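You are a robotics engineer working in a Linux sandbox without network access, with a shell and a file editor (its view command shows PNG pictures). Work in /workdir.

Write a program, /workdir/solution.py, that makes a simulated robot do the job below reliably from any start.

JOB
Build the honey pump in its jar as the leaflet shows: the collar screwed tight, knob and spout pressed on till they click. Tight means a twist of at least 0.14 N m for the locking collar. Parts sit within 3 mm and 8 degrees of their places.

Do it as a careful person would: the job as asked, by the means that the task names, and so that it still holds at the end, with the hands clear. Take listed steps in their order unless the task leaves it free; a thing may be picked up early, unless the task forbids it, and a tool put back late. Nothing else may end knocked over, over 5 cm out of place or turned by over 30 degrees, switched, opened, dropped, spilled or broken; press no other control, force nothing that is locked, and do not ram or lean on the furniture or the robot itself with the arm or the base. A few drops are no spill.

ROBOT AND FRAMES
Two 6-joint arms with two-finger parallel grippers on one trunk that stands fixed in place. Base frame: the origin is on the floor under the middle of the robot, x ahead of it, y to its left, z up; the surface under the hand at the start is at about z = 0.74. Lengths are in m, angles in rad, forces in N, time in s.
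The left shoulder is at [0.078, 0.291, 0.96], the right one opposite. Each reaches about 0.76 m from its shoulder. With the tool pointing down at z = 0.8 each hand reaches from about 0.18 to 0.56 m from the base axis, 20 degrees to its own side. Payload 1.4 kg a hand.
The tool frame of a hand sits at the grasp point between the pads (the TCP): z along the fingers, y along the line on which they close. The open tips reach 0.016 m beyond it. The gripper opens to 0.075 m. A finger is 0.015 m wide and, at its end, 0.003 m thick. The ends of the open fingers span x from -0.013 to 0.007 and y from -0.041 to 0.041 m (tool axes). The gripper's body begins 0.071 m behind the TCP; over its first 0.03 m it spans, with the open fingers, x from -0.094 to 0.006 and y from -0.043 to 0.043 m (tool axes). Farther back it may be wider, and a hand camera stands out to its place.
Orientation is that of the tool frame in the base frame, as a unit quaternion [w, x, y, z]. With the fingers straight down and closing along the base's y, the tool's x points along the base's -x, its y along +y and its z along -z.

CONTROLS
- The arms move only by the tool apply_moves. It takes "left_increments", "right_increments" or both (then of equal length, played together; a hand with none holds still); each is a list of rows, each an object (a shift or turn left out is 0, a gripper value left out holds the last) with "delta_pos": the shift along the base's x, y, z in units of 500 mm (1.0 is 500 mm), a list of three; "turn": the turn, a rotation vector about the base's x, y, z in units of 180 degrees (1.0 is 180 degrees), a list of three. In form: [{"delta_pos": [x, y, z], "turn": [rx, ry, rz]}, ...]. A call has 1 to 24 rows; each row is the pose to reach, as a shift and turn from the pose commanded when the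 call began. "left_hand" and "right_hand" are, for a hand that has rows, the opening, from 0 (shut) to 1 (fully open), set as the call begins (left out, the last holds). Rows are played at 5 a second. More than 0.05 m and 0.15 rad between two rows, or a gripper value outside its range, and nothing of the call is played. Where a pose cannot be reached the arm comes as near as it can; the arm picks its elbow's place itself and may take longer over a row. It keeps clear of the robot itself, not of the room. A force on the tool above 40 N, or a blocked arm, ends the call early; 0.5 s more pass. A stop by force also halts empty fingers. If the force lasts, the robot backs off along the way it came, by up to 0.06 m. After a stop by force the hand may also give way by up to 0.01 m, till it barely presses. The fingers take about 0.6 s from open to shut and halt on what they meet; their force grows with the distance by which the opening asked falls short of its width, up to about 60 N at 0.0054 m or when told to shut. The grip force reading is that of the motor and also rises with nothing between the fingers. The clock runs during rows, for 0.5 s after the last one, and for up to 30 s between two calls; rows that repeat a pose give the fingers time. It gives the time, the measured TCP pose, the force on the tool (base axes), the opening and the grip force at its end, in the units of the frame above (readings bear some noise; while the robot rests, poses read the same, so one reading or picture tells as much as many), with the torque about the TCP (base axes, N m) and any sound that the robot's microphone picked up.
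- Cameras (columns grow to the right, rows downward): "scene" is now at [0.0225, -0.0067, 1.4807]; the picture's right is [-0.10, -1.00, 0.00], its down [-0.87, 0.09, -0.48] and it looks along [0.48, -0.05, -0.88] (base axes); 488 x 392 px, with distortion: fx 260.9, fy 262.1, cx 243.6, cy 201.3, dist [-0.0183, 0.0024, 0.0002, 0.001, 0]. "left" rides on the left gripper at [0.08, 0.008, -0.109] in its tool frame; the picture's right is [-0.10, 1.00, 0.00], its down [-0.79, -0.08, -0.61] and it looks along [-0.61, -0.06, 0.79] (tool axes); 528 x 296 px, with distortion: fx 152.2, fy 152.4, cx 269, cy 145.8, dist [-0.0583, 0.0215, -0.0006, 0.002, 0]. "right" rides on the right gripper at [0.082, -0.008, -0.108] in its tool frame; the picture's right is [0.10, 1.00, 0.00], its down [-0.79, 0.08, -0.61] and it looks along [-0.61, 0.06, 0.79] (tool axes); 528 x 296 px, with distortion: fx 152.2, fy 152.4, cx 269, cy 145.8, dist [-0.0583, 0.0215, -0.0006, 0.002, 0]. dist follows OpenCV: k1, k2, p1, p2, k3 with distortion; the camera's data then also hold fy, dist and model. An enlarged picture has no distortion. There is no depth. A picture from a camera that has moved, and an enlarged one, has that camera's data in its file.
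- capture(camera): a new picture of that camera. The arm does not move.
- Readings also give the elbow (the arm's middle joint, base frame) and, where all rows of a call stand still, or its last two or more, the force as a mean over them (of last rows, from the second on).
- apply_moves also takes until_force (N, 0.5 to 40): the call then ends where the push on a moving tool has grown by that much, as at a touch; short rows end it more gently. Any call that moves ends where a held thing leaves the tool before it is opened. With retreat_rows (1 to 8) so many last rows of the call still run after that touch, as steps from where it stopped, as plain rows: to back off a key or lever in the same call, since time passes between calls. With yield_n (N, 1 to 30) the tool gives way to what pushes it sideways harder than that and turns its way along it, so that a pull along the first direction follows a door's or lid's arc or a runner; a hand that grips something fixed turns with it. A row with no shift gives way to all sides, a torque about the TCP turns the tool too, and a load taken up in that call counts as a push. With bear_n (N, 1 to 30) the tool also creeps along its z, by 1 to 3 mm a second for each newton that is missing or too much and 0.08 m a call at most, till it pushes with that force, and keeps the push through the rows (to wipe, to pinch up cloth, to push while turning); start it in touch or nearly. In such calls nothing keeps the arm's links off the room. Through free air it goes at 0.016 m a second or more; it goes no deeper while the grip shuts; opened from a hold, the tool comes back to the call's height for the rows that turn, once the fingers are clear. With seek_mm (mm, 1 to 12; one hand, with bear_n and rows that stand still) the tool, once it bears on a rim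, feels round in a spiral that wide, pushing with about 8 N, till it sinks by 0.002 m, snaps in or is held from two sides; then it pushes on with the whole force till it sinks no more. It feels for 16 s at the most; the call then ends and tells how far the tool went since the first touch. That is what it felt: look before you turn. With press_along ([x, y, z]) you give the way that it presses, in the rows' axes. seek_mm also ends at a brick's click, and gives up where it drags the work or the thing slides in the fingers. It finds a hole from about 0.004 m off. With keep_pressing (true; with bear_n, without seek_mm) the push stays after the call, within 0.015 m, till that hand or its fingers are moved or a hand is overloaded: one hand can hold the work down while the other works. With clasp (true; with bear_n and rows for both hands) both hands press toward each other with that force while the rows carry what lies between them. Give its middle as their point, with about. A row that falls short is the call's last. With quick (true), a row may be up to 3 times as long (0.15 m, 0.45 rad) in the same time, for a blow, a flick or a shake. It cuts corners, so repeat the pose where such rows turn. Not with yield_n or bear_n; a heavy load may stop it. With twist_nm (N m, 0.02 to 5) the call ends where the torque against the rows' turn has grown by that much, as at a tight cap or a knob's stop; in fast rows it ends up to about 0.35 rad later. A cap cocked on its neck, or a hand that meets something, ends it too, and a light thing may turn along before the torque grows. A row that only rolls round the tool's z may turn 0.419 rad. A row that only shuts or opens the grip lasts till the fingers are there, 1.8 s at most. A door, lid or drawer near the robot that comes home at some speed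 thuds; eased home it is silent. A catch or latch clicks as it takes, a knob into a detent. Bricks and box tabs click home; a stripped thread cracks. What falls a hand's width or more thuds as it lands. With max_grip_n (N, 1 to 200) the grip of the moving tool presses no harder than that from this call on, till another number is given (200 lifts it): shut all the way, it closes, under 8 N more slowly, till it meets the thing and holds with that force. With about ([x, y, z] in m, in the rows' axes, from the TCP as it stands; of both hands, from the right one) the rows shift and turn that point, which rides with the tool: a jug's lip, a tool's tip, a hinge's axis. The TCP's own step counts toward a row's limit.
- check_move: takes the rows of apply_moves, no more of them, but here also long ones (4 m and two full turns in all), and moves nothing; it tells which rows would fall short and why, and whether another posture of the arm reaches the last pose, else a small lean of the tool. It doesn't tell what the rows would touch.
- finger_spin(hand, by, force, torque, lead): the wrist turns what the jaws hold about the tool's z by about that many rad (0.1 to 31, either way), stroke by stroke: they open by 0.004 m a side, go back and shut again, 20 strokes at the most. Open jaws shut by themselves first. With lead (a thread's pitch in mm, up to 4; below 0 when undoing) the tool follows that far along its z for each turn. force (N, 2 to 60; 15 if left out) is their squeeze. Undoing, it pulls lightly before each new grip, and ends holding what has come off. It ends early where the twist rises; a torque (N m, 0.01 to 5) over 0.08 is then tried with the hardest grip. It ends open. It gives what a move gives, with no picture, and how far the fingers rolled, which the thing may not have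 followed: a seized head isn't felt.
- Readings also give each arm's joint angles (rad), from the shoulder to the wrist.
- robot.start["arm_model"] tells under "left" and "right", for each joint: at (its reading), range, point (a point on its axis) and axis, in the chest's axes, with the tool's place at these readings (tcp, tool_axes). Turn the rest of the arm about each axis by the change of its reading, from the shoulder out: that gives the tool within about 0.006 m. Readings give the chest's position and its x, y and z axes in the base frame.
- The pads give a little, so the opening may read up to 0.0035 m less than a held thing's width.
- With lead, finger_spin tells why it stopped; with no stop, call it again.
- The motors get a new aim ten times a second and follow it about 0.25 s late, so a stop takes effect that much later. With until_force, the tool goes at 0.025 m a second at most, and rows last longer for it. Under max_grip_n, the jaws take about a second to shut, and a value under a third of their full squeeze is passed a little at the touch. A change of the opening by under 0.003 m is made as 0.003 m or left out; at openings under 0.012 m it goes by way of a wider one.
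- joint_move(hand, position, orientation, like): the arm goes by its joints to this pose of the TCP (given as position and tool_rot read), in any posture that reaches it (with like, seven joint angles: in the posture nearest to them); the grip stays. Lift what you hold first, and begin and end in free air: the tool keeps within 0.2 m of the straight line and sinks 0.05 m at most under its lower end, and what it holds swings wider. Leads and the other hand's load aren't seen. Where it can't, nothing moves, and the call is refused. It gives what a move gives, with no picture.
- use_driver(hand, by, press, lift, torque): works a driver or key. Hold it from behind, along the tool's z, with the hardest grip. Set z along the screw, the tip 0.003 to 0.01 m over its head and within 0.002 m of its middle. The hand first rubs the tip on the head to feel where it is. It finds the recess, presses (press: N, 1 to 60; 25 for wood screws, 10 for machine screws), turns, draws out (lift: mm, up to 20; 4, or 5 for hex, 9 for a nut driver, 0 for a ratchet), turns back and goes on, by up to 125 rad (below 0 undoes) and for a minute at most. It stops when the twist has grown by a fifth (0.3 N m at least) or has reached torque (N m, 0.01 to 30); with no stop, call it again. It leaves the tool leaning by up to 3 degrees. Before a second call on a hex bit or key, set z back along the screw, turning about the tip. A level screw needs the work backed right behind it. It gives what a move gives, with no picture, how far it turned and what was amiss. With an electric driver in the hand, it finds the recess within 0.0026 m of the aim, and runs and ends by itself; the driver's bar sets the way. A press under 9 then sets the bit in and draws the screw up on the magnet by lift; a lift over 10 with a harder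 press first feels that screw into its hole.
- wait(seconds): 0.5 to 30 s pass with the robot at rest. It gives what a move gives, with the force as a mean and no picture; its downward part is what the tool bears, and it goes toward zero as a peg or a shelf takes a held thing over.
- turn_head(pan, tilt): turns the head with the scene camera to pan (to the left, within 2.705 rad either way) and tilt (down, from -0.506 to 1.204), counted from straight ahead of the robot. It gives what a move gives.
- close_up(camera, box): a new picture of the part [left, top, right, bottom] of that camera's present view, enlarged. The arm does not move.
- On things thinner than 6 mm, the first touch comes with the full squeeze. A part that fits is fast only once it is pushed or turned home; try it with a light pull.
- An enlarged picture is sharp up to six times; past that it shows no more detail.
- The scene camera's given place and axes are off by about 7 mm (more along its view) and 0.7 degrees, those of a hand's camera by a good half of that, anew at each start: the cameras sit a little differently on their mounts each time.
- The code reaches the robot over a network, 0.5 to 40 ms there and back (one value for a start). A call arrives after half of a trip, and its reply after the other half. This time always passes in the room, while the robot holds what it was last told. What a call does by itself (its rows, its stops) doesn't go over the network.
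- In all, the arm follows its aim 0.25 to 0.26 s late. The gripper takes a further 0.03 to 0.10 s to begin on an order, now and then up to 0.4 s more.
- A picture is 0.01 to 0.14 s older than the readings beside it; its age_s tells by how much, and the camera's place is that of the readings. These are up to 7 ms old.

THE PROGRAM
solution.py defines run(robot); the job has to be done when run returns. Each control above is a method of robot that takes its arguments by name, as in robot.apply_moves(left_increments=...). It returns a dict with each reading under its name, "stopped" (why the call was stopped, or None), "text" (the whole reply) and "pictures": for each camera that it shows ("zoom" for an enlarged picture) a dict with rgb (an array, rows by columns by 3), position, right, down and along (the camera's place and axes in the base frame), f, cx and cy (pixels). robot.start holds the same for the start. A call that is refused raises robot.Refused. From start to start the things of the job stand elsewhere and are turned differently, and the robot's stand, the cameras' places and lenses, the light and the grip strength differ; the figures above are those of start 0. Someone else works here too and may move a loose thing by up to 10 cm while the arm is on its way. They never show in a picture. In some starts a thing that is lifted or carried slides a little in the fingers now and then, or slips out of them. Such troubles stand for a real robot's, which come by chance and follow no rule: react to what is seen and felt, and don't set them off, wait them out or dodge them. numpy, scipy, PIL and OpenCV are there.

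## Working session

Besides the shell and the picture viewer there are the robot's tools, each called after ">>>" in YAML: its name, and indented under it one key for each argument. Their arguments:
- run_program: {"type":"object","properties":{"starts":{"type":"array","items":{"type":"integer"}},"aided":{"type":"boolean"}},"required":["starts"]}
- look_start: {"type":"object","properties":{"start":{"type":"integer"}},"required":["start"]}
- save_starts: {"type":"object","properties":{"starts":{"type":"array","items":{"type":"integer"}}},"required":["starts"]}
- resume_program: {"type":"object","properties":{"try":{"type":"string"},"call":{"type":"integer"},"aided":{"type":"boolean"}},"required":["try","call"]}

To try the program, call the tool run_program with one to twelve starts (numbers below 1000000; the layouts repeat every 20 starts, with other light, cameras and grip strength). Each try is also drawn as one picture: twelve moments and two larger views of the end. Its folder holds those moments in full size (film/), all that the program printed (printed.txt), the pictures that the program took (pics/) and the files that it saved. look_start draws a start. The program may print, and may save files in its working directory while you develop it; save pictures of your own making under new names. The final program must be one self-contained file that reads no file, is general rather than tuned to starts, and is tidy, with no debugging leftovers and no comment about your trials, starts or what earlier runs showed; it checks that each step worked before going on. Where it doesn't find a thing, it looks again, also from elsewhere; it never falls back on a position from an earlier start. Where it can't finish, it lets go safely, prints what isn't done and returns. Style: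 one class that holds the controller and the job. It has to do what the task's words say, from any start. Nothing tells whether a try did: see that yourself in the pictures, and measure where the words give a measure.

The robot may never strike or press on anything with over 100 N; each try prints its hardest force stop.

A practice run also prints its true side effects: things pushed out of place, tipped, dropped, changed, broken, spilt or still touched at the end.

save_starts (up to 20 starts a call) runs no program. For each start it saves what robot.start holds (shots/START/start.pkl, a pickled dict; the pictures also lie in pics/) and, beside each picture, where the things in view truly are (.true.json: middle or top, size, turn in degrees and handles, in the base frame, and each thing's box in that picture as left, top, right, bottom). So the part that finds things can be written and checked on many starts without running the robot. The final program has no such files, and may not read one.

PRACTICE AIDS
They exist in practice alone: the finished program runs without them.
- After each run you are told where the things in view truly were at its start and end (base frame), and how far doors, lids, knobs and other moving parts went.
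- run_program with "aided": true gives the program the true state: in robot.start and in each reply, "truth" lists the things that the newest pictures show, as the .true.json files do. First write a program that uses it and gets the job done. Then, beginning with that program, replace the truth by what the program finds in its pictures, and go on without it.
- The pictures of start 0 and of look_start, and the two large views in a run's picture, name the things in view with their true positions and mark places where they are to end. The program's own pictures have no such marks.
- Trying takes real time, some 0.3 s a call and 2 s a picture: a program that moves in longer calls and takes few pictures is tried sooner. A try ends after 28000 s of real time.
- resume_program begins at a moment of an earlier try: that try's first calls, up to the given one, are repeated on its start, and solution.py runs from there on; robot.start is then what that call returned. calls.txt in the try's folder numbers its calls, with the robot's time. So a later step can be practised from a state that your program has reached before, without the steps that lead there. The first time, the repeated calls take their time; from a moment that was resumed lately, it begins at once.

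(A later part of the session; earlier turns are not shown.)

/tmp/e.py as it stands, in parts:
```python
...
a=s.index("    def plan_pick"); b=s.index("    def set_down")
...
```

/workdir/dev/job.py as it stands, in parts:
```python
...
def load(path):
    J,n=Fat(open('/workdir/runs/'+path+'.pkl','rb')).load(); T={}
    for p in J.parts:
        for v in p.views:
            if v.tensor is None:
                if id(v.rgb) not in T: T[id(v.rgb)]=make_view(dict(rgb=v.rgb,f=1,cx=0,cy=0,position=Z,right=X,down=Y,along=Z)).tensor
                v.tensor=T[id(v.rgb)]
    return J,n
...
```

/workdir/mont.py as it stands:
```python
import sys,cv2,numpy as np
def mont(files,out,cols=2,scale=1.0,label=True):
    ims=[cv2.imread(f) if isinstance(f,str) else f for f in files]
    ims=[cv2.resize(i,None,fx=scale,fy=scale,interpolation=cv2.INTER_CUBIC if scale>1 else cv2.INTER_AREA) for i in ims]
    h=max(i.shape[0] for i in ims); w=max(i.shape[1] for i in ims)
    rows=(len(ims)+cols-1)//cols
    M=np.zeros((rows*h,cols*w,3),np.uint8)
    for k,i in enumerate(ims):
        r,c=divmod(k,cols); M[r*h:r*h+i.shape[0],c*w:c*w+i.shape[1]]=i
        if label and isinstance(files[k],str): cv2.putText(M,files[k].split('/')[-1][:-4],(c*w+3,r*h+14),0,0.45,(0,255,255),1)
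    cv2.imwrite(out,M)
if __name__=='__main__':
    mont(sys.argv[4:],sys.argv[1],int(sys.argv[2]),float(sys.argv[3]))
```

View /workdir/runs/063_start1003/film.png

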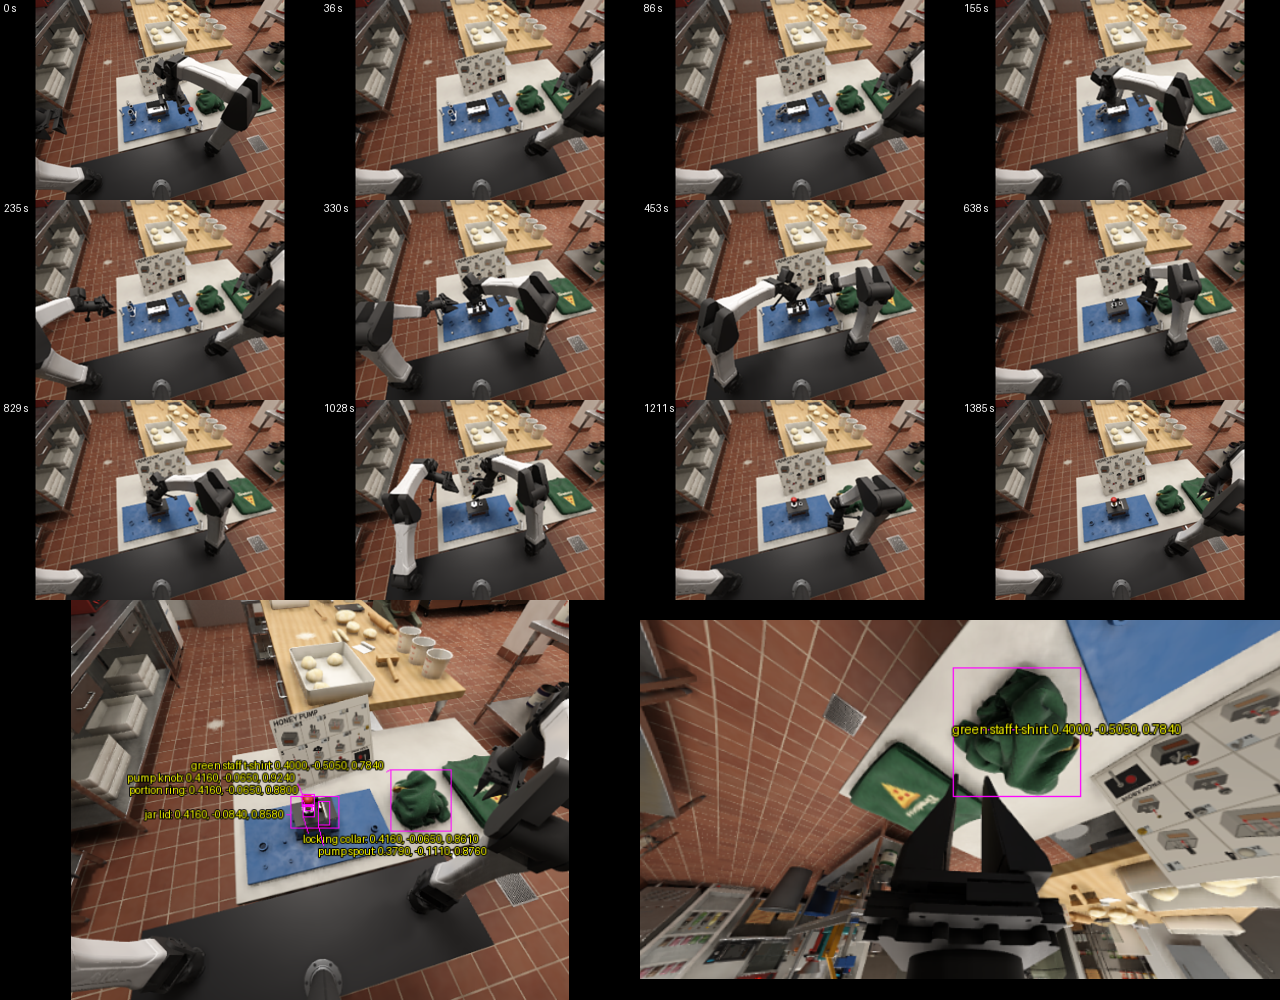

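```bash
cd /workdir && cat dev/wrapper.py && cat dev/job.py && cat build.py && ls runs/063_start1003/pics | wc -l && tail -3 runs/063_start1003/calls.txt; tail -1 runs/063_start1002/calls.txt
```

```text
import sys; sys.path.insert(0,'/workdir/dev')
from job import *
def run(robot): play(robot,most=9)
"""dev harness: logs the methods, saves overlays and states"""
import sys; sys.path.insert(0,'/workdir/dev')
from kit import *
import kit
SHOTS=[]; LOG=[None]
def truth_err(J,part):
    T=truth_of(J.layout); n=part.name.split()[-1]
    if n not in T or n=='ball' or 'jar' not in T or not part.chain: return ''
    o=np.array(T['jar']['centre'])*(1,1,0)+(0,0,.754); F=placed(part.chain)
    tilt=angle_between(F[:3,2],Z)/DEG; tt=T[n].get('tilt',0)
    if n in('ring','spring'): tilt=min(tilt,180-tilt); tt=min(tt,180-tt)
    return '%.1f/%.0f'%(length(carry(F,part.shape.middle)+o-T[n]['centre'])/MM,tilt-tt)
def layout_of(): return int(os.getcwd().split('start')[-1].split('_')[0])%20
class Slim(pickle.Pickler):
    def persistent_id(s,o): return 'T' if isinstance(o,np.ndarray) and o.dtype==np.float32 and o.ndim==3 and o.shape[2]==3 and o.shape[0]>200 else None
class Fat(pickle.Unpickler):
    def persistent_load(s,pid): return None
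def load(path):
    J,n=Fat(open('/workdir/runs/'+path+'.pkl','rb')).load(); T={}
    for p in J.parts:
        for v in p.views:
            if v.tensor is None:
                if id(v.rgb) not in T: T[id(v.rgb)]=make_view(dict(rgb=v.rgb,f=1,cx=0,cy=0,position=Z,right=X,down=Y,along=Z)).tensor
                v.tensor=T[id(v.rgb)]
    return J,n
def save_state(J,name):
    r,t=J.robot,J.troubles; J.robot=J.troubles=None
    with open(name+'.pkl','wb') as f: Slim(f).dump((J,r.n))
    J.robot,J.troubles=r,t; P(f'== state {name} at call {r.n}')
def desc(t): return 'tilt %.0f head %.0f'%(angle_between(t[:3,2],-Z)/DEG,np.arctan2(t[1,2],t[0,2])/DEG)
def P(*a): print(*a,flush=True,file=LOG[0] or sys.stdout)
def where(part):
    if not part.chain: return 'nowhere'
    F=placed(part.chain); return f"{(F[:3,3]/MM).round(1)} {(rotvec(F[:3,:3])/DEG).round(1) if not part.round else (F[:3,2]).round(2)}"
LAST={}
def recorded(name):
    f=getattr(core,name)
    def g(*a,**k):
        r=f(*a,**k); LAST[name]=a,r
        if name=='best_fit': a[0].score=r[0]
        if name=='colours': LAST['cols']=LAST.get('cols',[])[-1:]+[(a,r)]
        if name=='lock_on': LAST['locked']=r
        return r
    setattr(core,name,g)
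for n in 'agreement best_fit colours fit lock_on'.split(): recorded(n)
class Job(HoneyPump):
    verbose=1
    def tag(s): return f'[{s.robot.n}]'
    def shot(s,views,text,names=None):
        for k,v in enumerate(views):
            im=draw(v,1,rad=.55,text=f'{s.robot.n} {text}' if not k else '',names=names)
            views[k]=v; SHOTS.append(cv2.resize(im,(round(im.shape[1]*296/im.shape[0]),296)))
        os.makedirs('s',exist_ok=True); cv2.imwrite(f's/{s.robot.n:04d}.jpg',np.hstack(SHOTS),[1,90]); SHOTS.clear()
    def take(s,reply):
        super().take(reply)
        extra=[l[:170] for l in reply['text'].split('\n') if not l.startswith(('time_s','left_','right_','chest','head pan','left joints','right joints','stops so far'))]
        if extra: P(s.tag(),'!!',extra,[a.angles.round(2) for a in s.arms] if 'reach' in reply['text'] else '')
    def persist(s,step,*a):
        name=step.__name__+('_'+a[0].name.replace(' ','_') if a else ''); s.finished=getattr(s,'finished',[])
        if name in s.finished: return True
        def logged(*a):
            try: step(*a)
            except Exception as e:
                tb=traceback.extract_tb(e.__traceback__)
                P(s.tag(),'TROUBLE',name,repr(e)[:200],' < '.join(f.name for f in tb[::-1] if f.filename.endswith('core.py')))
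                if not isinstance(e,RuntimeError): P(traceback.format_exc())
                s.trouble_count=getattr(s,'trouble_count',0)+1
                if s.trouble_count>s.most_troubles: raise KeyError('too many troubles')
                raise
        ok=super().persist(logged,*a)
        P(s.tag(),'DONE' if ok else 'FAILED',name,'t=%.0f'%s.reply['time_s'])
        if ok:
            s.finished.append(name)
            if name!='find_kit': save_state(s,name.replace('install_',''))
        return ok
    def survey(s,views):
        V=super().survey(views)
        P(s.tag(),'survey',len(V),' | '.join(f'{p.name[:4]} {p.score:.2f} {truth_err(s,p) or bool(p.chain)}' for p in s.parts if not p.done and len(p.chain)<2))
        mont([draw(v,1,rad=.6) for v in V[-8:]],f'survey{s.robot.n}.png',4,1); return V
    def confirm(s,arm,part,afresh=False):
        was=placed(part.chain); r=super().confirm(arm,part,afresh)
        if on_pump(was): return r
        (V,_),(ag,_)=LAST['agreement']; sc=support(part,placed(V[0].things[-1].chain),clues(showing(V,part)[0]))
        P(s.tag(),'confirm',part.name,arm.name,'%.2f'%sc,'agree %.2f'%ag,truth_err(s,part),mm(twist(was,placed(part.chain))) if r else 'GONE')
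        s.shot(V,f'{part.name} {sc:.2f}'); return r
    def plan_pick(s,part):
        t=time.process_time(); r=super().plan_pick(part); P(s.tag(),'plan',part.name,r.arm.name,np.round([r.cost,r.risk],2),'w %.1f'%(r.width/MM),desc(placed(part.chain)@r.grip@r.skew),'SKEW%.0f'%(length(rotvec(r.skew[:3,:3]))/DEG)*bool(not r.along),'at',where(part),'%.0fs'%(time.process_time()-t)); return r
    def plan_drag(s,part,limit):
        t=time.process_time(); r=super().plan_drag(part,limit); P(s.tag(),'plan_drag',r and (r[0].name,desc(r[1]),(r[2]/MM).round()),'%.0fs'%(time.process_time()-t)); return r
    def set_down(s,arm,*a):
        part=arm.part; r=super().set_down(arm,*a); P(s.tag(),'set_down',r,where(part),a[2:]); return r
    def put(s,arm,turn,depth):
        P(s.tag(),'put',arm.part.name,arm.name,desc(s.tool_over(arm,arm.part.seat.gates[0],turn,0)),depth/MM,'cost %.1f'%s.seat_costs(arm,arm.part,s.holding(arm)).min())
        h=super().put(arm,turn,depth); P(s.tag(),'  in, offset',(s.offset(arm,arm.part.seat.gates[-1],turn)/MM).round(1),'helpers',len(h)); return h
    def line_up(s,arm,tool,direction,within,point=(0,0,0)):
        e=lambda: ((carry(arm.tool.pose,point)-carry(tool,point))/MM).round(1)
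        n=s.robot.n; m0=e()
        try: super().line_up(arm,tool,direction,within,point)
        finally:
            if s.verbose and s.robot.n>n: P(s.tag(),'  line_up',s.robot.n-n,m0,'->',e())
    def watch(s,part,frame,hands):
        r=super().watch(part,frame,hands); (V,_),(ag,_)=LAST['agreement']
        P(s.tag(),'watch',part.name,'%.2f'%ag,where(part),np.round([agreement([v],part.name)[0] for v in V],2)); s.shot(V,'watch '+part.name); return r
    def peer(s,part):
        LAST['cols']=[]; r=super().peer(part)
        if len(LAST['cols'])==2:
            ((v,a),A),(_,B)=LAST['cols']
            P(s.tag(),'peer',part.name,r,'n',len(a),'spot %.0f rim %.0f ratio %.2f'%(A.mean(),B.mean(),A.mean()/B.mean()))
            s.shot([v],'peer '+part.name,names=['x'])
        else: P(s.tag(),'peer',part.name,'NO POSTURE')
        return r
    def look(s,arm,around,radius):
        LAST['locked']=None; was=arm.tool.pose; sd=np.sqrt(np.diag(np.linalg.inv(arm.tool.weight))); V=super().look(arm,around,radius)
        d=twist(was,arm.tool.pose); a=[kit_agreement([v]) for v in V]; n=sum(agreement(V[:1],k)[1] for k in LANDMARKS)
        if s.verbose>1 or a[0]<.45 or length(d[:3])>5*MM or LAST['locked']: P(s.tag(),'  look',arm.name,'LOCK %.2f'%LAST['locked'] if LAST['locked'] is not None else '',desc(was),'moved',mm(d),'sd %.1f %.2f'%(length(sd[:3])/MM,length(sd[3:])/DEG),'kit %.2f %.2f n %d'%(*a,n),arm.angles.round(2))
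        return V
    def follow_kit(s):
        was=s.scene.chain[0]; super().follow_kit()
        if s.scene.chain[0] is not was: P(s.tag(),'KIT MOVED',mm(twist(np.eye(4),s.scene.chain[0].prior@inverse(was.prior))))
    def find_route(s,arm,goal,strays,margin):
        t=time.process_time(); r=super().find_route(arm,goal,strays,margin); t=time.process_time()-t
        if strays: P(s.tag(),'   route',arm.name,margin,r is not None,'%.1fs'%t,arm.angles.round(2),goal.round(2),(s.gaps(arm,np.array([arm.angles,goal]),s.standing())/MM).round())
        return r
    def turn_collar(s,arm,stroke,*a,**k):
        v,s.verbose=s.verbose,0
        try: r=super().turn_collar(arm,stroke,*a,**k)
        finally: s.verbose=v
        P(s.tag(),"  stroke",arm.name,len(stroke) if len(a[1])==1 else 9,r); return r
    def glide(s,arm,tool,*a,**k):
        r=super().glide(arm,tool,*a,**k)
        if s.verbose>1 or not r or arm.push: P(s.tag(),'  glide',arm.push,((arm.tool.pose-tool)[:3,3]/MM).round(1),'F',s.reply[arm.name+'_wrist_force'],s.reply[arm.name+'_ft_torque'])
        return r
    def shove(s,arm,tool,force):
        r=super().shove(arm,tool,force); P(s.tag(),'  shove',force,r,((arm.tool.pose-tool)[:3,3]/MM).round(1),(rotvec(arm.tool.pose[:3,:3]@tool[:3,:3].T)/DEG).round(1),'F',s.reply[arm.name+'_wrist_force']); return r
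    def grasp(s,arm,width,*a):
        s.widths=[]
        try: super().grasp(arm,width,*a)
        finally:
            if s.verbose: P(s.tag(),'  grasp %.1f ->'%(width/MM),np.round(s.widths,1),'%.0fN'%s.reply[arm.name+'_grasp_force'])
    def set_fingers(s,arm,*a):
        super().set_fingers(arm,*a); s.widths=getattr(s,'widths',[])[-4:]+[arm.width/MM]
    def measure(s,arm,around,radius,helpers=(),hosts=()):
        held=arm.part.chain[1]; was=held.pose; F0=s.held_pose(arm); H=[placed(h.chain) for h in hosts]; super().measure(arm,around,radius,helpers,hosts); V=LAST['fit'][0][0]; V=V[1::2]+V[-1:]
        d=held.pose@inverse(was); F=s.held_pose(arm)
        P(s.tag(),'measure',arm.part.name,'slip',mm(twist(np.eye(4),d)),'at',(F[:3,3]/MM).round(1),(F[:2,2]/DEG).round(1),'agree',np.round([agreement([v],arm.part.name)[0] for v in V],2),*[f'host {where(h)}' for h in hosts if h.chain])
        s.shot(V,'measure '+arm.part.name)
def resume(robot,path):
    spy=Spy(robot); J,spy.n=load(path); J.robot=spy; J.troubles=RuntimeError,ValueError,robot.Refused
    refresh(J); J.reply=robot.start; return spy,J
def refresh(J):
    for p,q in zip(J.parts,kit_parts()):
        for k,v in vars(q).items():
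            if k not in('chain','views','done','guesses','over_pump','tried') or not hasattr(p,k): setattr(p,k,v)
    J.set_seats(); J.trouble_count=0; J.swaying=False
def offline(path):
    J,n=load(path); J.robot=Record(n=n); refresh(J); return J
def near(J,arm,q,w=None,within=.06):
    f=true_links(arm,q); w=arm.width if w is None else w
    for it in J.standing():
        it=Record(**{**vars(it),'margin':0})
        r=[min(clearance(f[6]@pose(s*w/2*Y),FINGER_BEADS[s],[it],.1) for s in(-1,1)),clearance(f[6],PALM_BEADS,[it],.1)]+[clearance(f[k],b,[it],.1) for k,b in LIMB_BEADS.items()]
        if min(r)<within: print('   ',it.name,(np.array(r)/MM).round())
def play(robot,state=None,references=False,most=6,verbose=1,last=1e9,cls=None):
    t0=time.time(); LOG[0]=open('log.txt','w')
    if state: spy,J=resume(robot,state)
    else: spy=Spy(robot); J=(cls or Job)(spy); J.layout=layout_of()
    spy.last=last
    if not isinstance(robot,Replay): spy.record()
    J.references,J.most_troubles,J.verbose=references,most,verbose
    try: J.build()
    except Exception as e: P(traceback.format_exc()); print('CRASH',repr(e))
    import resource; print('real %.0f cpu %.0f mem %.0f'%(time.time()-t0,time.process_time(),resource.getrusage(0).ru_maxrss/1e3))
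class Only(Job):
    """builds only the named parts, fakes the others, and fetches the last one"""
    names=('body','lid','collar')
    def build(s):
        s.persist(s.find_kit); s.persist(s.find_parts)
        for p in s.parts:
            if p.name==s.names[-1]: s.persist(s.bring,p); P('FETCHED',bool(s.holder(p))); return
            if p.name in s.names:
                if not s.persist(s.install,p): return
            elif not p.done:
                if p.chain: s.fixtures.append(thing('left over',p.shape,*p.chain))
                p.chain=() if p.seat.shades else (node(s.rest_pose(p)),); p.done=True
import glob,sys
src=''.join(open(f).read() for f in sorted(glob.glob('/workdir/src/*.py')))
open('/workdir/dev/core.py','w').write(src)
if len(sys.argv)>1 and sys.argv[1]=='final': open('/workdir/solution.py','w').write(src)
print(src.count('\n'),'lines; longest',max(map(len,src.split('\n'))))
864
1040 1381.1 s close_up
1041 1381.2 s close_up
1042 1384.9 s apply_moves
1067 1468.9 s apply_moves
```

```bash
cd /workdir && export OMP_NUM_THREADS=1 OPENBLAS_NUM_THREADS=1 && cat > /tmp/cams.py <<'E'
import pickle,glob,os,numpy as np
for d in sorted(glob.glob('/workdir/shots/*'),key=lambda p:int(os.path.basename(p))):
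    s=pickle.load(open(d+'/start.pkl','rb')); c=s['pictures']['scene']
    head='head pan, tilt' in s
    if not head or abs(c['position'][1])>0.1 or c['position'][0]>0.15: print(os.path.basename(d),head,np.round(c['position'],2),np.round(c['along'],2),c['rgb'].shape,round(c['f']))
E
python3 /tmp/cams.py; cat runs/063_start1000/pics/*scene*.json | head -c 900; ls runs/063_start1000/pics | head -20
```

```text
2 False [-0.54  1.83  1.75] [ 0.48 -0.79 -0.38] (392, 488, 3) 519
43 False [-0.68  1.12  2.03] [ 0.56 -0.61 -0.56] (392, 488, 3) 519
46 False [-0.59  1.72  1.71] [ 0.45 -0.81 -0.38] (392, 488, 3) 519
55 False [-0.68  1.82  1.9 ] [ 0.48 -0.77 -0.43] (392, 488, 3) 519
57 False [0.27 0.68 1.96] [ 0.2  -0.55 -0.81] (392, 488, 3) 519
{"position": [0.0927, 1.1411, 1.9436], "right": [-0.9706, -0.2408, 0.0], "down": [-0.1626, 0.6552, -0.7378], "along": [0.1777, -0.716, -0.6751], "f": 518.9, "cx": 243.6, "cy": 201.3, "fy": 521.3, "dist": [-0.0183, 0.0024, 0.0002, 0.001, 0], "model": "radial", "age_s": 0.07}{"position": [0.0927, 1.1411, 1.9436], "right": [-0.9706, -0.2408, 0.0], "down": [-0.1626, 0.6552, -0.7378], "along": [0.1777, -0.716, -0.6751], "f": 518.9, "cx": 243.6, "cy": 201.3, "fy": 521.3, "dist": [-0.0183, 0.0024, 0.0002, 0.001, 0], "model": "radial", "age_s": 0.097}{"position": [0.0927, 1.1411, 1.9436], "right": [-0.9706, -0.2408, 0.0], "down": [-0.1626, 0.6552, -0.7378], "along": [0.1777, -0.716, -0.6751], "f": 518.9, "cx": 243.6, "cy": 201.3, "fy": 521.3, "dist": [-0.0183, 0.0024, 0.0002, 0.001, 0], "model": "radial", "age_s": 0.068}{"position": [0.0927, 1.1411, 1.9436], "right": [-0.9706, -0.2408, 0.0], "do000_left.json
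000_left.png
000_right.json
000_right.png
000_scene.json
000_scene.png
003_scene.json
003_scene.png
004_scene.json
004_scene.png
005_scene.json
005_scene.png
006_scene.json
006_scene.png
009_scene.json
009_scene.png
010_scene.json
010_scene.png
011_scene.json
011_scene.png
```

```bash
cd /workdir && python3 - <<'E'
import cv2,numpy as np
ims=[cv2.imread(f'/workdir/runs/063_start1000/pics/{n}_scene.png') for n in ('000','003')]
ims+= [cv2.imread(f'/workdir/shots/{s}/pics/000_scene.png') for s in (2,43,55,57)]
cv2.imwrite('/tmp/a.png',np.vstack([np.hstack(ims[:3]),np.hstack(ims[3:])]))
E
cat dev/kit.py dev/rp.py dev/dummy.py
```

```text
"""dev helpers: drawing, logging, truth"""
import sys,time,pickle,os,json,glob,traceback
sys.path.insert(0,'/workdir'); sys.path.insert(0,'/workdir/dev')
import core
from core import *
from mont import mont
np.set_printoptions(precision=4,suppress=True,linewidth=170)
def draw(view,scale=2,names=None,rad=0.7,text=''):
    im=cv2.resize(view.rgb[:,:,::-1],None,fx=scale,fy=scale,interpolation=cv2.INTER_CUBIC)
    for it in view.things:
        if not len(it.shape.edges) or (names and it.name not in names): continue
        _,px,n=outline(view,it,view.things)
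        for p in (px+0.5)*scale-0.5: cv2.circle(im,(int(p[0]*16),int(p[1]*16)),int(16*rad),(255,0,255) if it.name in LANDMARKS else (0,255,255) if 'finger' in it.name else (0,255,0),-1,cv2.LINE_AA,4)
    if text: cv2.putText(im,text,(3,16),0,.55,(0,0,0),3); cv2.putText(im,text,(3,16),0,.55,(0,255,255),1)
    return im
def mm(t): return np.r_[t[...,:3]*1000,t[...,3:]/DEG].round(1)
def packed(r): return {**r,'pictures':{k:{**p,'rgb':cv2.imencode('.png',np.ascontiguousarray(p['rgb']))[1]} for k,p in r.get('pictures',{}).items()}}
def unpacked(r): return {**r,'pictures':{k:{**p,'rgb':cv2.imdecode(p['rgb'],1)} for k,p in r['pictures'].items()}}
def tape_of(run):
    with open(f'/workdir/runs/{run}/tape.pkl','rb') as f:
        while True:
            try: yield pickle.load(f)
            except EOFError: return
class Spy:
    """counts and times the robot's calls"""
    file=None; last=1e9
    def record(s): s.file=open('tape.pkl','wb'); pickle.dump(('start',{},packed(s.start)),s.file)
    def __init__(s,robot): s.r=robot; s.start=robot.start; s.Refused=robot.Refused; s.n=0; s.t={}; s.truth={}; s.tape=[robot.start]
    def __getattr__(s,name):
        f=getattr(s.r,name)
        def call(**kw):
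            t=time.time(); r=f(**kw); s.n+=1; e=s.t.setdefault(name,[0,0]); e[0]+=1; e[1]=round(e[1]+time.time()-t,1)
            for k in r.get('truth') or []: s.truth[k['name'].split()[-1]]=k
            if s.file: pickle.dump((name,kw,packed(r)),s.file); s.file.flush()
            if s.n>=s.last: raise KeyError('last call')
            s.now=r.get('time_s',0)
            return r
        return call
def truth_of(layout):
    f=f'/tmp/truth{layout}.pkl'
    if not os.path.exists(f):
        T={}
        for g in glob.glob('/workdir/shots/*/pics/*.true.json'):
            if int(g.split('/')[3])%20==layout:
                for t in json.load(open(g))['things']: T.setdefault(t['name'].split()[-1],t)
        pickle.dump(T,open(f,'wb'))
    return pickle.load(open(f,'rb'))
def slim(v): return Record(**{k:x for k,x in v.__dict__.items() if k not in('tensor','distances','camera')},cam=v.camera.name)

class Replay:
    """plays a run's tape back, from a call on"""
    Refused=OSError
    def __init__(s,run,call=0):
        s.tape=tape_of(run)
        for k in range(call+1): r=next(s.tape)[2]
        s.start=unpacked(r)
    def __getattr__(s,name):
        def call(**kw):
            n,_,r=next(s.tape)
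            if n!=name: raise KeyError(f'tape has {n}, not {name}')
            return unpacked(r)
        return call
def revive(v):
    """recompute the tensor of a slimmed view"""
    w=make_view(dict(rgb=v.rgb,f=v.focal[0],fy=v.focal[1],cx=v.centre[0]+.5,cy=v.centre[1]+.5,position=v.told[:3,3],right=v.told[:3,0],down=v.told[:3,1],along=v.told[:3,2]))
    v.tensor=w.tensor; v.camera=Record(name=v.cam); return v
def crops(V,point,radius=.06,size=230,names=None,most=6):
    """enlarged crops around a world point from the views that show it"""
    out=[]
    for v in V:
        p=carry(inverse(placed(v.chain)),point); c=project(v,p); r=v.focal[0]*radius/max(p[2],.01)
        if p[2]<=0 or (c<0).any() or (c>v.size).any(): continue
        s=size/2/r; im=cv2.warpAffine(v.rgb[:,:,::-1],np.array([[s,0,size/2-s*c[0]],[0,s,size/2-s*c[1]]]),(size,size),flags=cv2.INTER_CUBIC)
        for it in v.things:
            if len(it.shape.edges) and (it.name in names if names else True):
                for q in (outline(v,it,v.things)[1]-c)*s+size/2:
                    if (abs(q)<2000).all(): cv2.circle(im,(int(q[0]*16),int(q[1]*16)),9,(255,0,255) if it.name in LANDMARKS else (0,255,255) if 'finger' in it.name else (0,255,0),-1,cv2.LINE_AA,4)
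        out.append((-r,im))
    out=[im for _,im in sorted(out,key=lambda t:t[0])][:most]
    return out+[np.zeros((size,size,3),np.uint8)]*(most-len(out))
"""replays a run's tape offline"""
import sys; sys.path.insert(0,'/workdir/dev')
from job import *
import job
def replay(run,cls=Job,state=None,call=0,last=1e9,verbose=1,log='/tmp/rp/log.txt'):
    os.makedirs('/tmp/rp',exist_ok=True); os.chdir('/tmp/rp'); LOG[0]=open(log,'w') if log else None
    if state:
        J,n=load(f'{run}/{state}'); spy=Spy(Replay(run,n)); spy.n=n; J.robot=spy; J.troubles=RuntimeError,ValueError; refresh(J); J.__class__=cls
    else: spy=Spy(Replay(run)); J=cls(spy); J.layout=int(run.split('start')[1].split('_')[0])%20
    spy.last=last; J.references,J.most_troubles,J.verbose=False,99,verbose
    try: J.build()
    except (KeyError,StopIteration) as e: print('end',spy.n,repr(e))
    return J
"""kinematic dummy: planning and routing without a simulator"""
import sys; sys.path.insert(0,'/workdir/dev')
from job import *
import job
class Fake:
    Refused=KeyError; n=0; now=0
class Dummy(Job):
    def __init__(s,layout):
        f=Fake(); f.start=pickle.load(open(f'/workdir/shots/{layout}/start.pkl','rb')); s.layout=layout
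        super().__init__(f); s.most_troubles=1; s.references=False; s.verbose=0; s.rows=0; s.target=None
        s.real=pickle.load(open(f'/workdir/dev/poses{layout}.pkl','rb')); s.strokes=0
    def find_kit(s):
        T=truth_of(s.layout); o=np.array(T['jar']['centre'])*(1,1,0)+(0,0,.754); s.set_kit(pose(o))
        for a in s.arms:
            a.mount.pose=a.mount.prior; s.jump(a,a.rest)
        s.scene.chain=(node(inverse(pose(o))@told_camera(s.scene.lens)),)
    def jump(s,arm,q): arm.aim=arm.wanted=arm.angles=q; s.renew(arm)
    def trim(s,*a): pass
    def send(s,arm,aims,**o):
        s.rows+=len(aims); s.robot.n+=1+len(aims)//24; s.robot.now+=len(aims)*.2+.5
        if len(aims): arm.aim=aims[-1]
        arm.angles=arm.wanted
        if arm.name+'_hand' in o: arm.width=max(o[arm.name+'_hand']*FULL_OPENING,s.target or 0)
        s.renew(arm); return True
    def grasp(s,arm,width,*a): s.target=width; HoneyPump.grasp(s,arm,width,*a); s.target=None
    def survey(s,views):
        for p in s.parts:
            if not p.done and not p.chain: p.chain=(node(s.real[p.name]),)
        return []
    def scene_views(s): return []
    def look(s,*a): return [None,None]
    def confirm(s,arm,part,afresh=False): return True
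    def measure(s,*a,**k): return []
    def watch(s,part,frame,hands): part.chain=(node(frame),); P('   watch',part.name,[h.name for h in hands]); return True
    def peer(s,part):
        gate=part.seat.gates[0]; mouth=carry(placed(gate.host.chain),gate.point)
        h=s.view_closely(mouth,(0.17,0.2,0.24),lambda sights:-40*sights[:,2,2],squints=steps(-40,40,20)*DEG)
        P('   peer',[(a.name,(placed(a.chain)[:3,3]-mouth).round(3)) for a in h]); return bool(h)
    def press(s,arm):
        q=arm.wanted; f=links(q); arm.push=31; aim=q+yielding(arm,q)
        P('   press lever %.0f aim leeway %.2f rows %d'%(length((f[6]-f[3])[:2,3])/MM,leeway(aim),len(row_aims(q,aim,.8))),q.round(2),aim.round(2)); arm.push=0; s.clicked=True
    def glide(s,*a,**k): return HoneyPump.glide(s,*a,**k)
    def turn_collar(s,arm,stroke,*a,**k):
        HoneyPump.turn_collar(s,arm,stroke,*a,**k); s.strokes+=len(stroke)*5
        if s.strokes>1080: P('   strokes of',len(stroke),arm.name); return .6
        return 0.
    def follow_kit(s): pass
    def drag(s,part,limit):
        r=super().drag(part,limit)
        if r: s.real[part.name]=part.guesses[1]
        return r
    def drive(s,arm,route,*a,**k):
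        lw=leeway(np.array(route)).min()
        if lw<0: P('   LEEWAY %.2f'%lw,[f.name for f in traceback.extract_stack()[-6:-1]])
        return super().drive(arm,route,*a,**k)
job.save_state=lambda *a: None
if __name__=='__main__':
    for L in map(int,sys.argv[1:]):
        LOG[0]=open(f'/tmp/dummy{L}.txt','w'); t=time.time(); J=Dummy(L)
        try: J.build()
        except Exception: P(traceback.format_exc())
        import resource; print(L,'real %.0f sim %.0f mem %.0f'%(time.time()-t,J.robot.now,resource.getrusage(0).ru_maxrss/1e3),flush=True)
```

View /tmp/a.png

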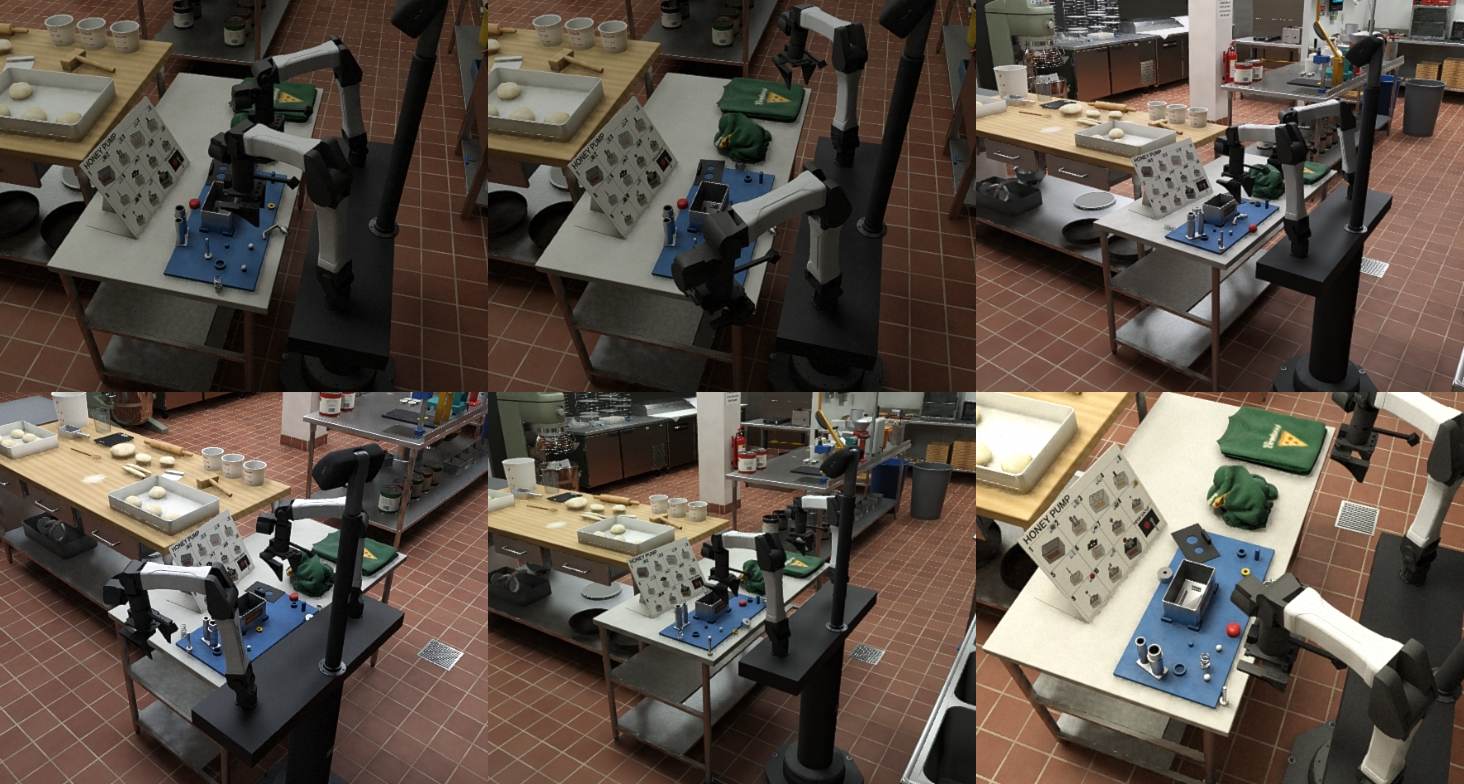

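>>> save_starts:
  starts: [3000,3001,3002,3003,3004,3005,3006,3007,3008,3009,3010,3011,3012,3013,3014,3015,3016,3017,3018,3019]

```text
shots/3000: start.pkl, pics/000_scene.true.json, pics/000_right.true.json, pics/000_left.true.json
shots/3001: start.pkl, pics/000_scene.true.json, pics/000_right.true.json, pics/000_left.true.json
shots/3002: start.pkl, pics/000_scene.true.json, pics/000_right.true.json, pics/000_left.true.json
shots/3003: start.pkl, pics/000_scene.true.json, pics/000_right.true.json, pics/000_left.true.json
shots/3004: start.pkl, pics/000_scene.true.json, pics/000_right.true.json, pics/000_left.true.json
shots/3005: start.pkl, pics/000_scene.true.json, pics/000_right.true.json, pics/000_left.true.json
shots/3006: start.pkl, pics/000_scene.true.json, pics/000_right.true.json, pics/000_left.true.json
shots/3007: start.pkl, pics/000_scene.true.json, pics/000_right.true.json, pics/000_left.true.json
shots/3008: start.pkl, pics/000_scene.true.json, pics/000_right.true.json, pics/000_left.true.json
shots/3009: start.pkl, pics/000_scene.true.json, pics/000_right.true.json, pics/000_left.true.json
shots/3010: start.pkl, pics/000_scene.true.json, pics/000_right.true.json, pics/000_left.true.json
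shots/3011: start.pkl, pics/000_scene.true.json, pics/000_right.true.json, pics/000_left.true.json
shots/3012: start.pkl, pics/000_scene.true.json, pics/000_right.true.json, pics/000_left.true.json
shots/3013: start.pkl, pics/000_scene.true.json, pics/000_right.true.json, pics/000_left.true.json
shots/3014: start.pkl, pics/000_scene.true.json, pics/000_right.true.json, pics/000_left.true.json
shots/3015: start.pkl, pics/000_scene.true.json, pics/000_right.true.json, pics/000_left.true.json
shots/3016: start.pkl, pics/000_scene.true.json, pics/000_right.true.json, pics/000_left.true.json
shots/3017: start.pkl, pics/000_scene.true.json, pics/000_right.true.json, pics/000_left.true.json
shots/3018: start.pkl, pics/000_scene.true.json, pics/000_right.true.json, pics/000_left.true.json
shots/3019: start.pkl, pics/000_scene.true.json, pics/000_right.true.json, pics/000_left.true.json
```

>>> save_starts:
  starts: [3020,3021,3022,3023,3024,3025,3026,3027,3028,3029,3030,3031,3032,3033,3034,3035,3036,3037,3038,3039]

```text
shots/3020: start.pkl, pics/000_scene.true.json, pics/000_right.true.json, pics/000_left.true.json
shots/3021: start.pkl, pics/000_scene.true.json, pics/000_right.true.json, pics/000_left.true.json
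shots/3022: start.pkl, pics/000_scene.true.json, pics/000_right.true.json, pics/000_left.true.json
shots/3023: start.pkl, pics/000_scene.true.json, pics/000_right.true.json, pics/000_left.true.json
shots/3024: start.pkl, pics/000_scene.true.json, pics/000_right.true.json, pics/000_left.true.json
shots/3025: start.pkl, pics/000_scene.true.json, pics/000_right.true.json, pics/000_left.true.json
shots/3026: start.pkl, pics/000_scene.true.json, pics/000_right.true.json, pics/000_left.true.json
shots/3027: start.pkl, pics/000_scene.true.json, pics/000_right.true.json, pics/000_left.true.json
shots/3028: start.pkl, pics/000_scene.true.json, pics/000_right.true.json, pics/000_left.true.json
shots/3029: start.pkl, pics/000_scene.true.json, pics/000_right.true.json, pics/000_left.true.json
shots/3030: start.pkl, pics/000_scene.true.json, pics/000_right.true.json, pics/000_left.true.json
shots/3031: start.pkl, pics/000_scene.true.json, pics/000_right.true.json, pics/000_left.true.json
shots/3032: start.pkl, pics/000_scene.true.json, pics/000_right.true.json, pics/000_left.true.json
shots/3033: start.pkl, pics/000_scene.true.json, pics/000_right.true.json, pics/000_left.true.json
shots/3034: start.pkl, pics/000_scene.true.json, pics/000_right.true.json, pics/000_left.true.json
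shots/3035: start.pkl, pics/000_scene.true.json, pics/000_right.true.json, pics/000_left.true.json
shots/3036: start.pkl, pics/000_scene.true.json, pics/000_right.true.json, pics/000_left.true.json
shots/3037: start.pkl, pics/000_scene.true.json, pics/000_right.true.json, pics/000_left.true.json
shots/3038: start.pkl, pics/000_scene.true.json, pics/000_right.true.json, pics/000_left.true.json
shots/3039: start.pkl, pics/000_scene.true.json, pics/000_right.true.json, pics/000_left.true.json
```

```bash
cd /workdir && export OMP_NUM_THREADS=1 OPENBLAS_NUM_THREADS=1 && python3 /tmp/cams.py; cmp solution.py old/final_a.py && echo same; ls shots | wc -l
```

```text
2 False [-0.54  1.83  1.75] [ 0.48 -0.79 -0.38] (392, 488, 3) 519
43 False [-0.68  1.12  2.03] [ 0.56 -0.61 -0.56] (392, 488, 3) 519
46 False [-0.59  1.72  1.71] [ 0.45 -0.81 -0.38] (392, 488, 3) 519
55 False [-0.68  1.82  1.9 ] [ 0.48 -0.77 -0.43] (392, 488, 3) 519
57 False [0.27 0.68 1.96] [ 0.2  -0.55 -0.81] (392, 488, 3) 519
3001 False [-0.33  1.73  1.72] [ 0.37 -0.85 -0.38] (392, 488, 3) 519
3004 False [0.07 0.89 2.06] [ 0.2  -0.58 -0.79] (392, 488, 3) 519
3005 False [-0.43  1.73  2.26] [ 0.37 -0.72 -0.58] (392, 488, 3) 519
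3006 False [-0.34  1.24  1.87] [ 0.42 -0.73 -0.54] (392, 488, 3) 519
3034 False [-0.81  1.45  2.24] [ 0.54 -0.61 -0.58] (392, 488, 3) 519
same
106
```

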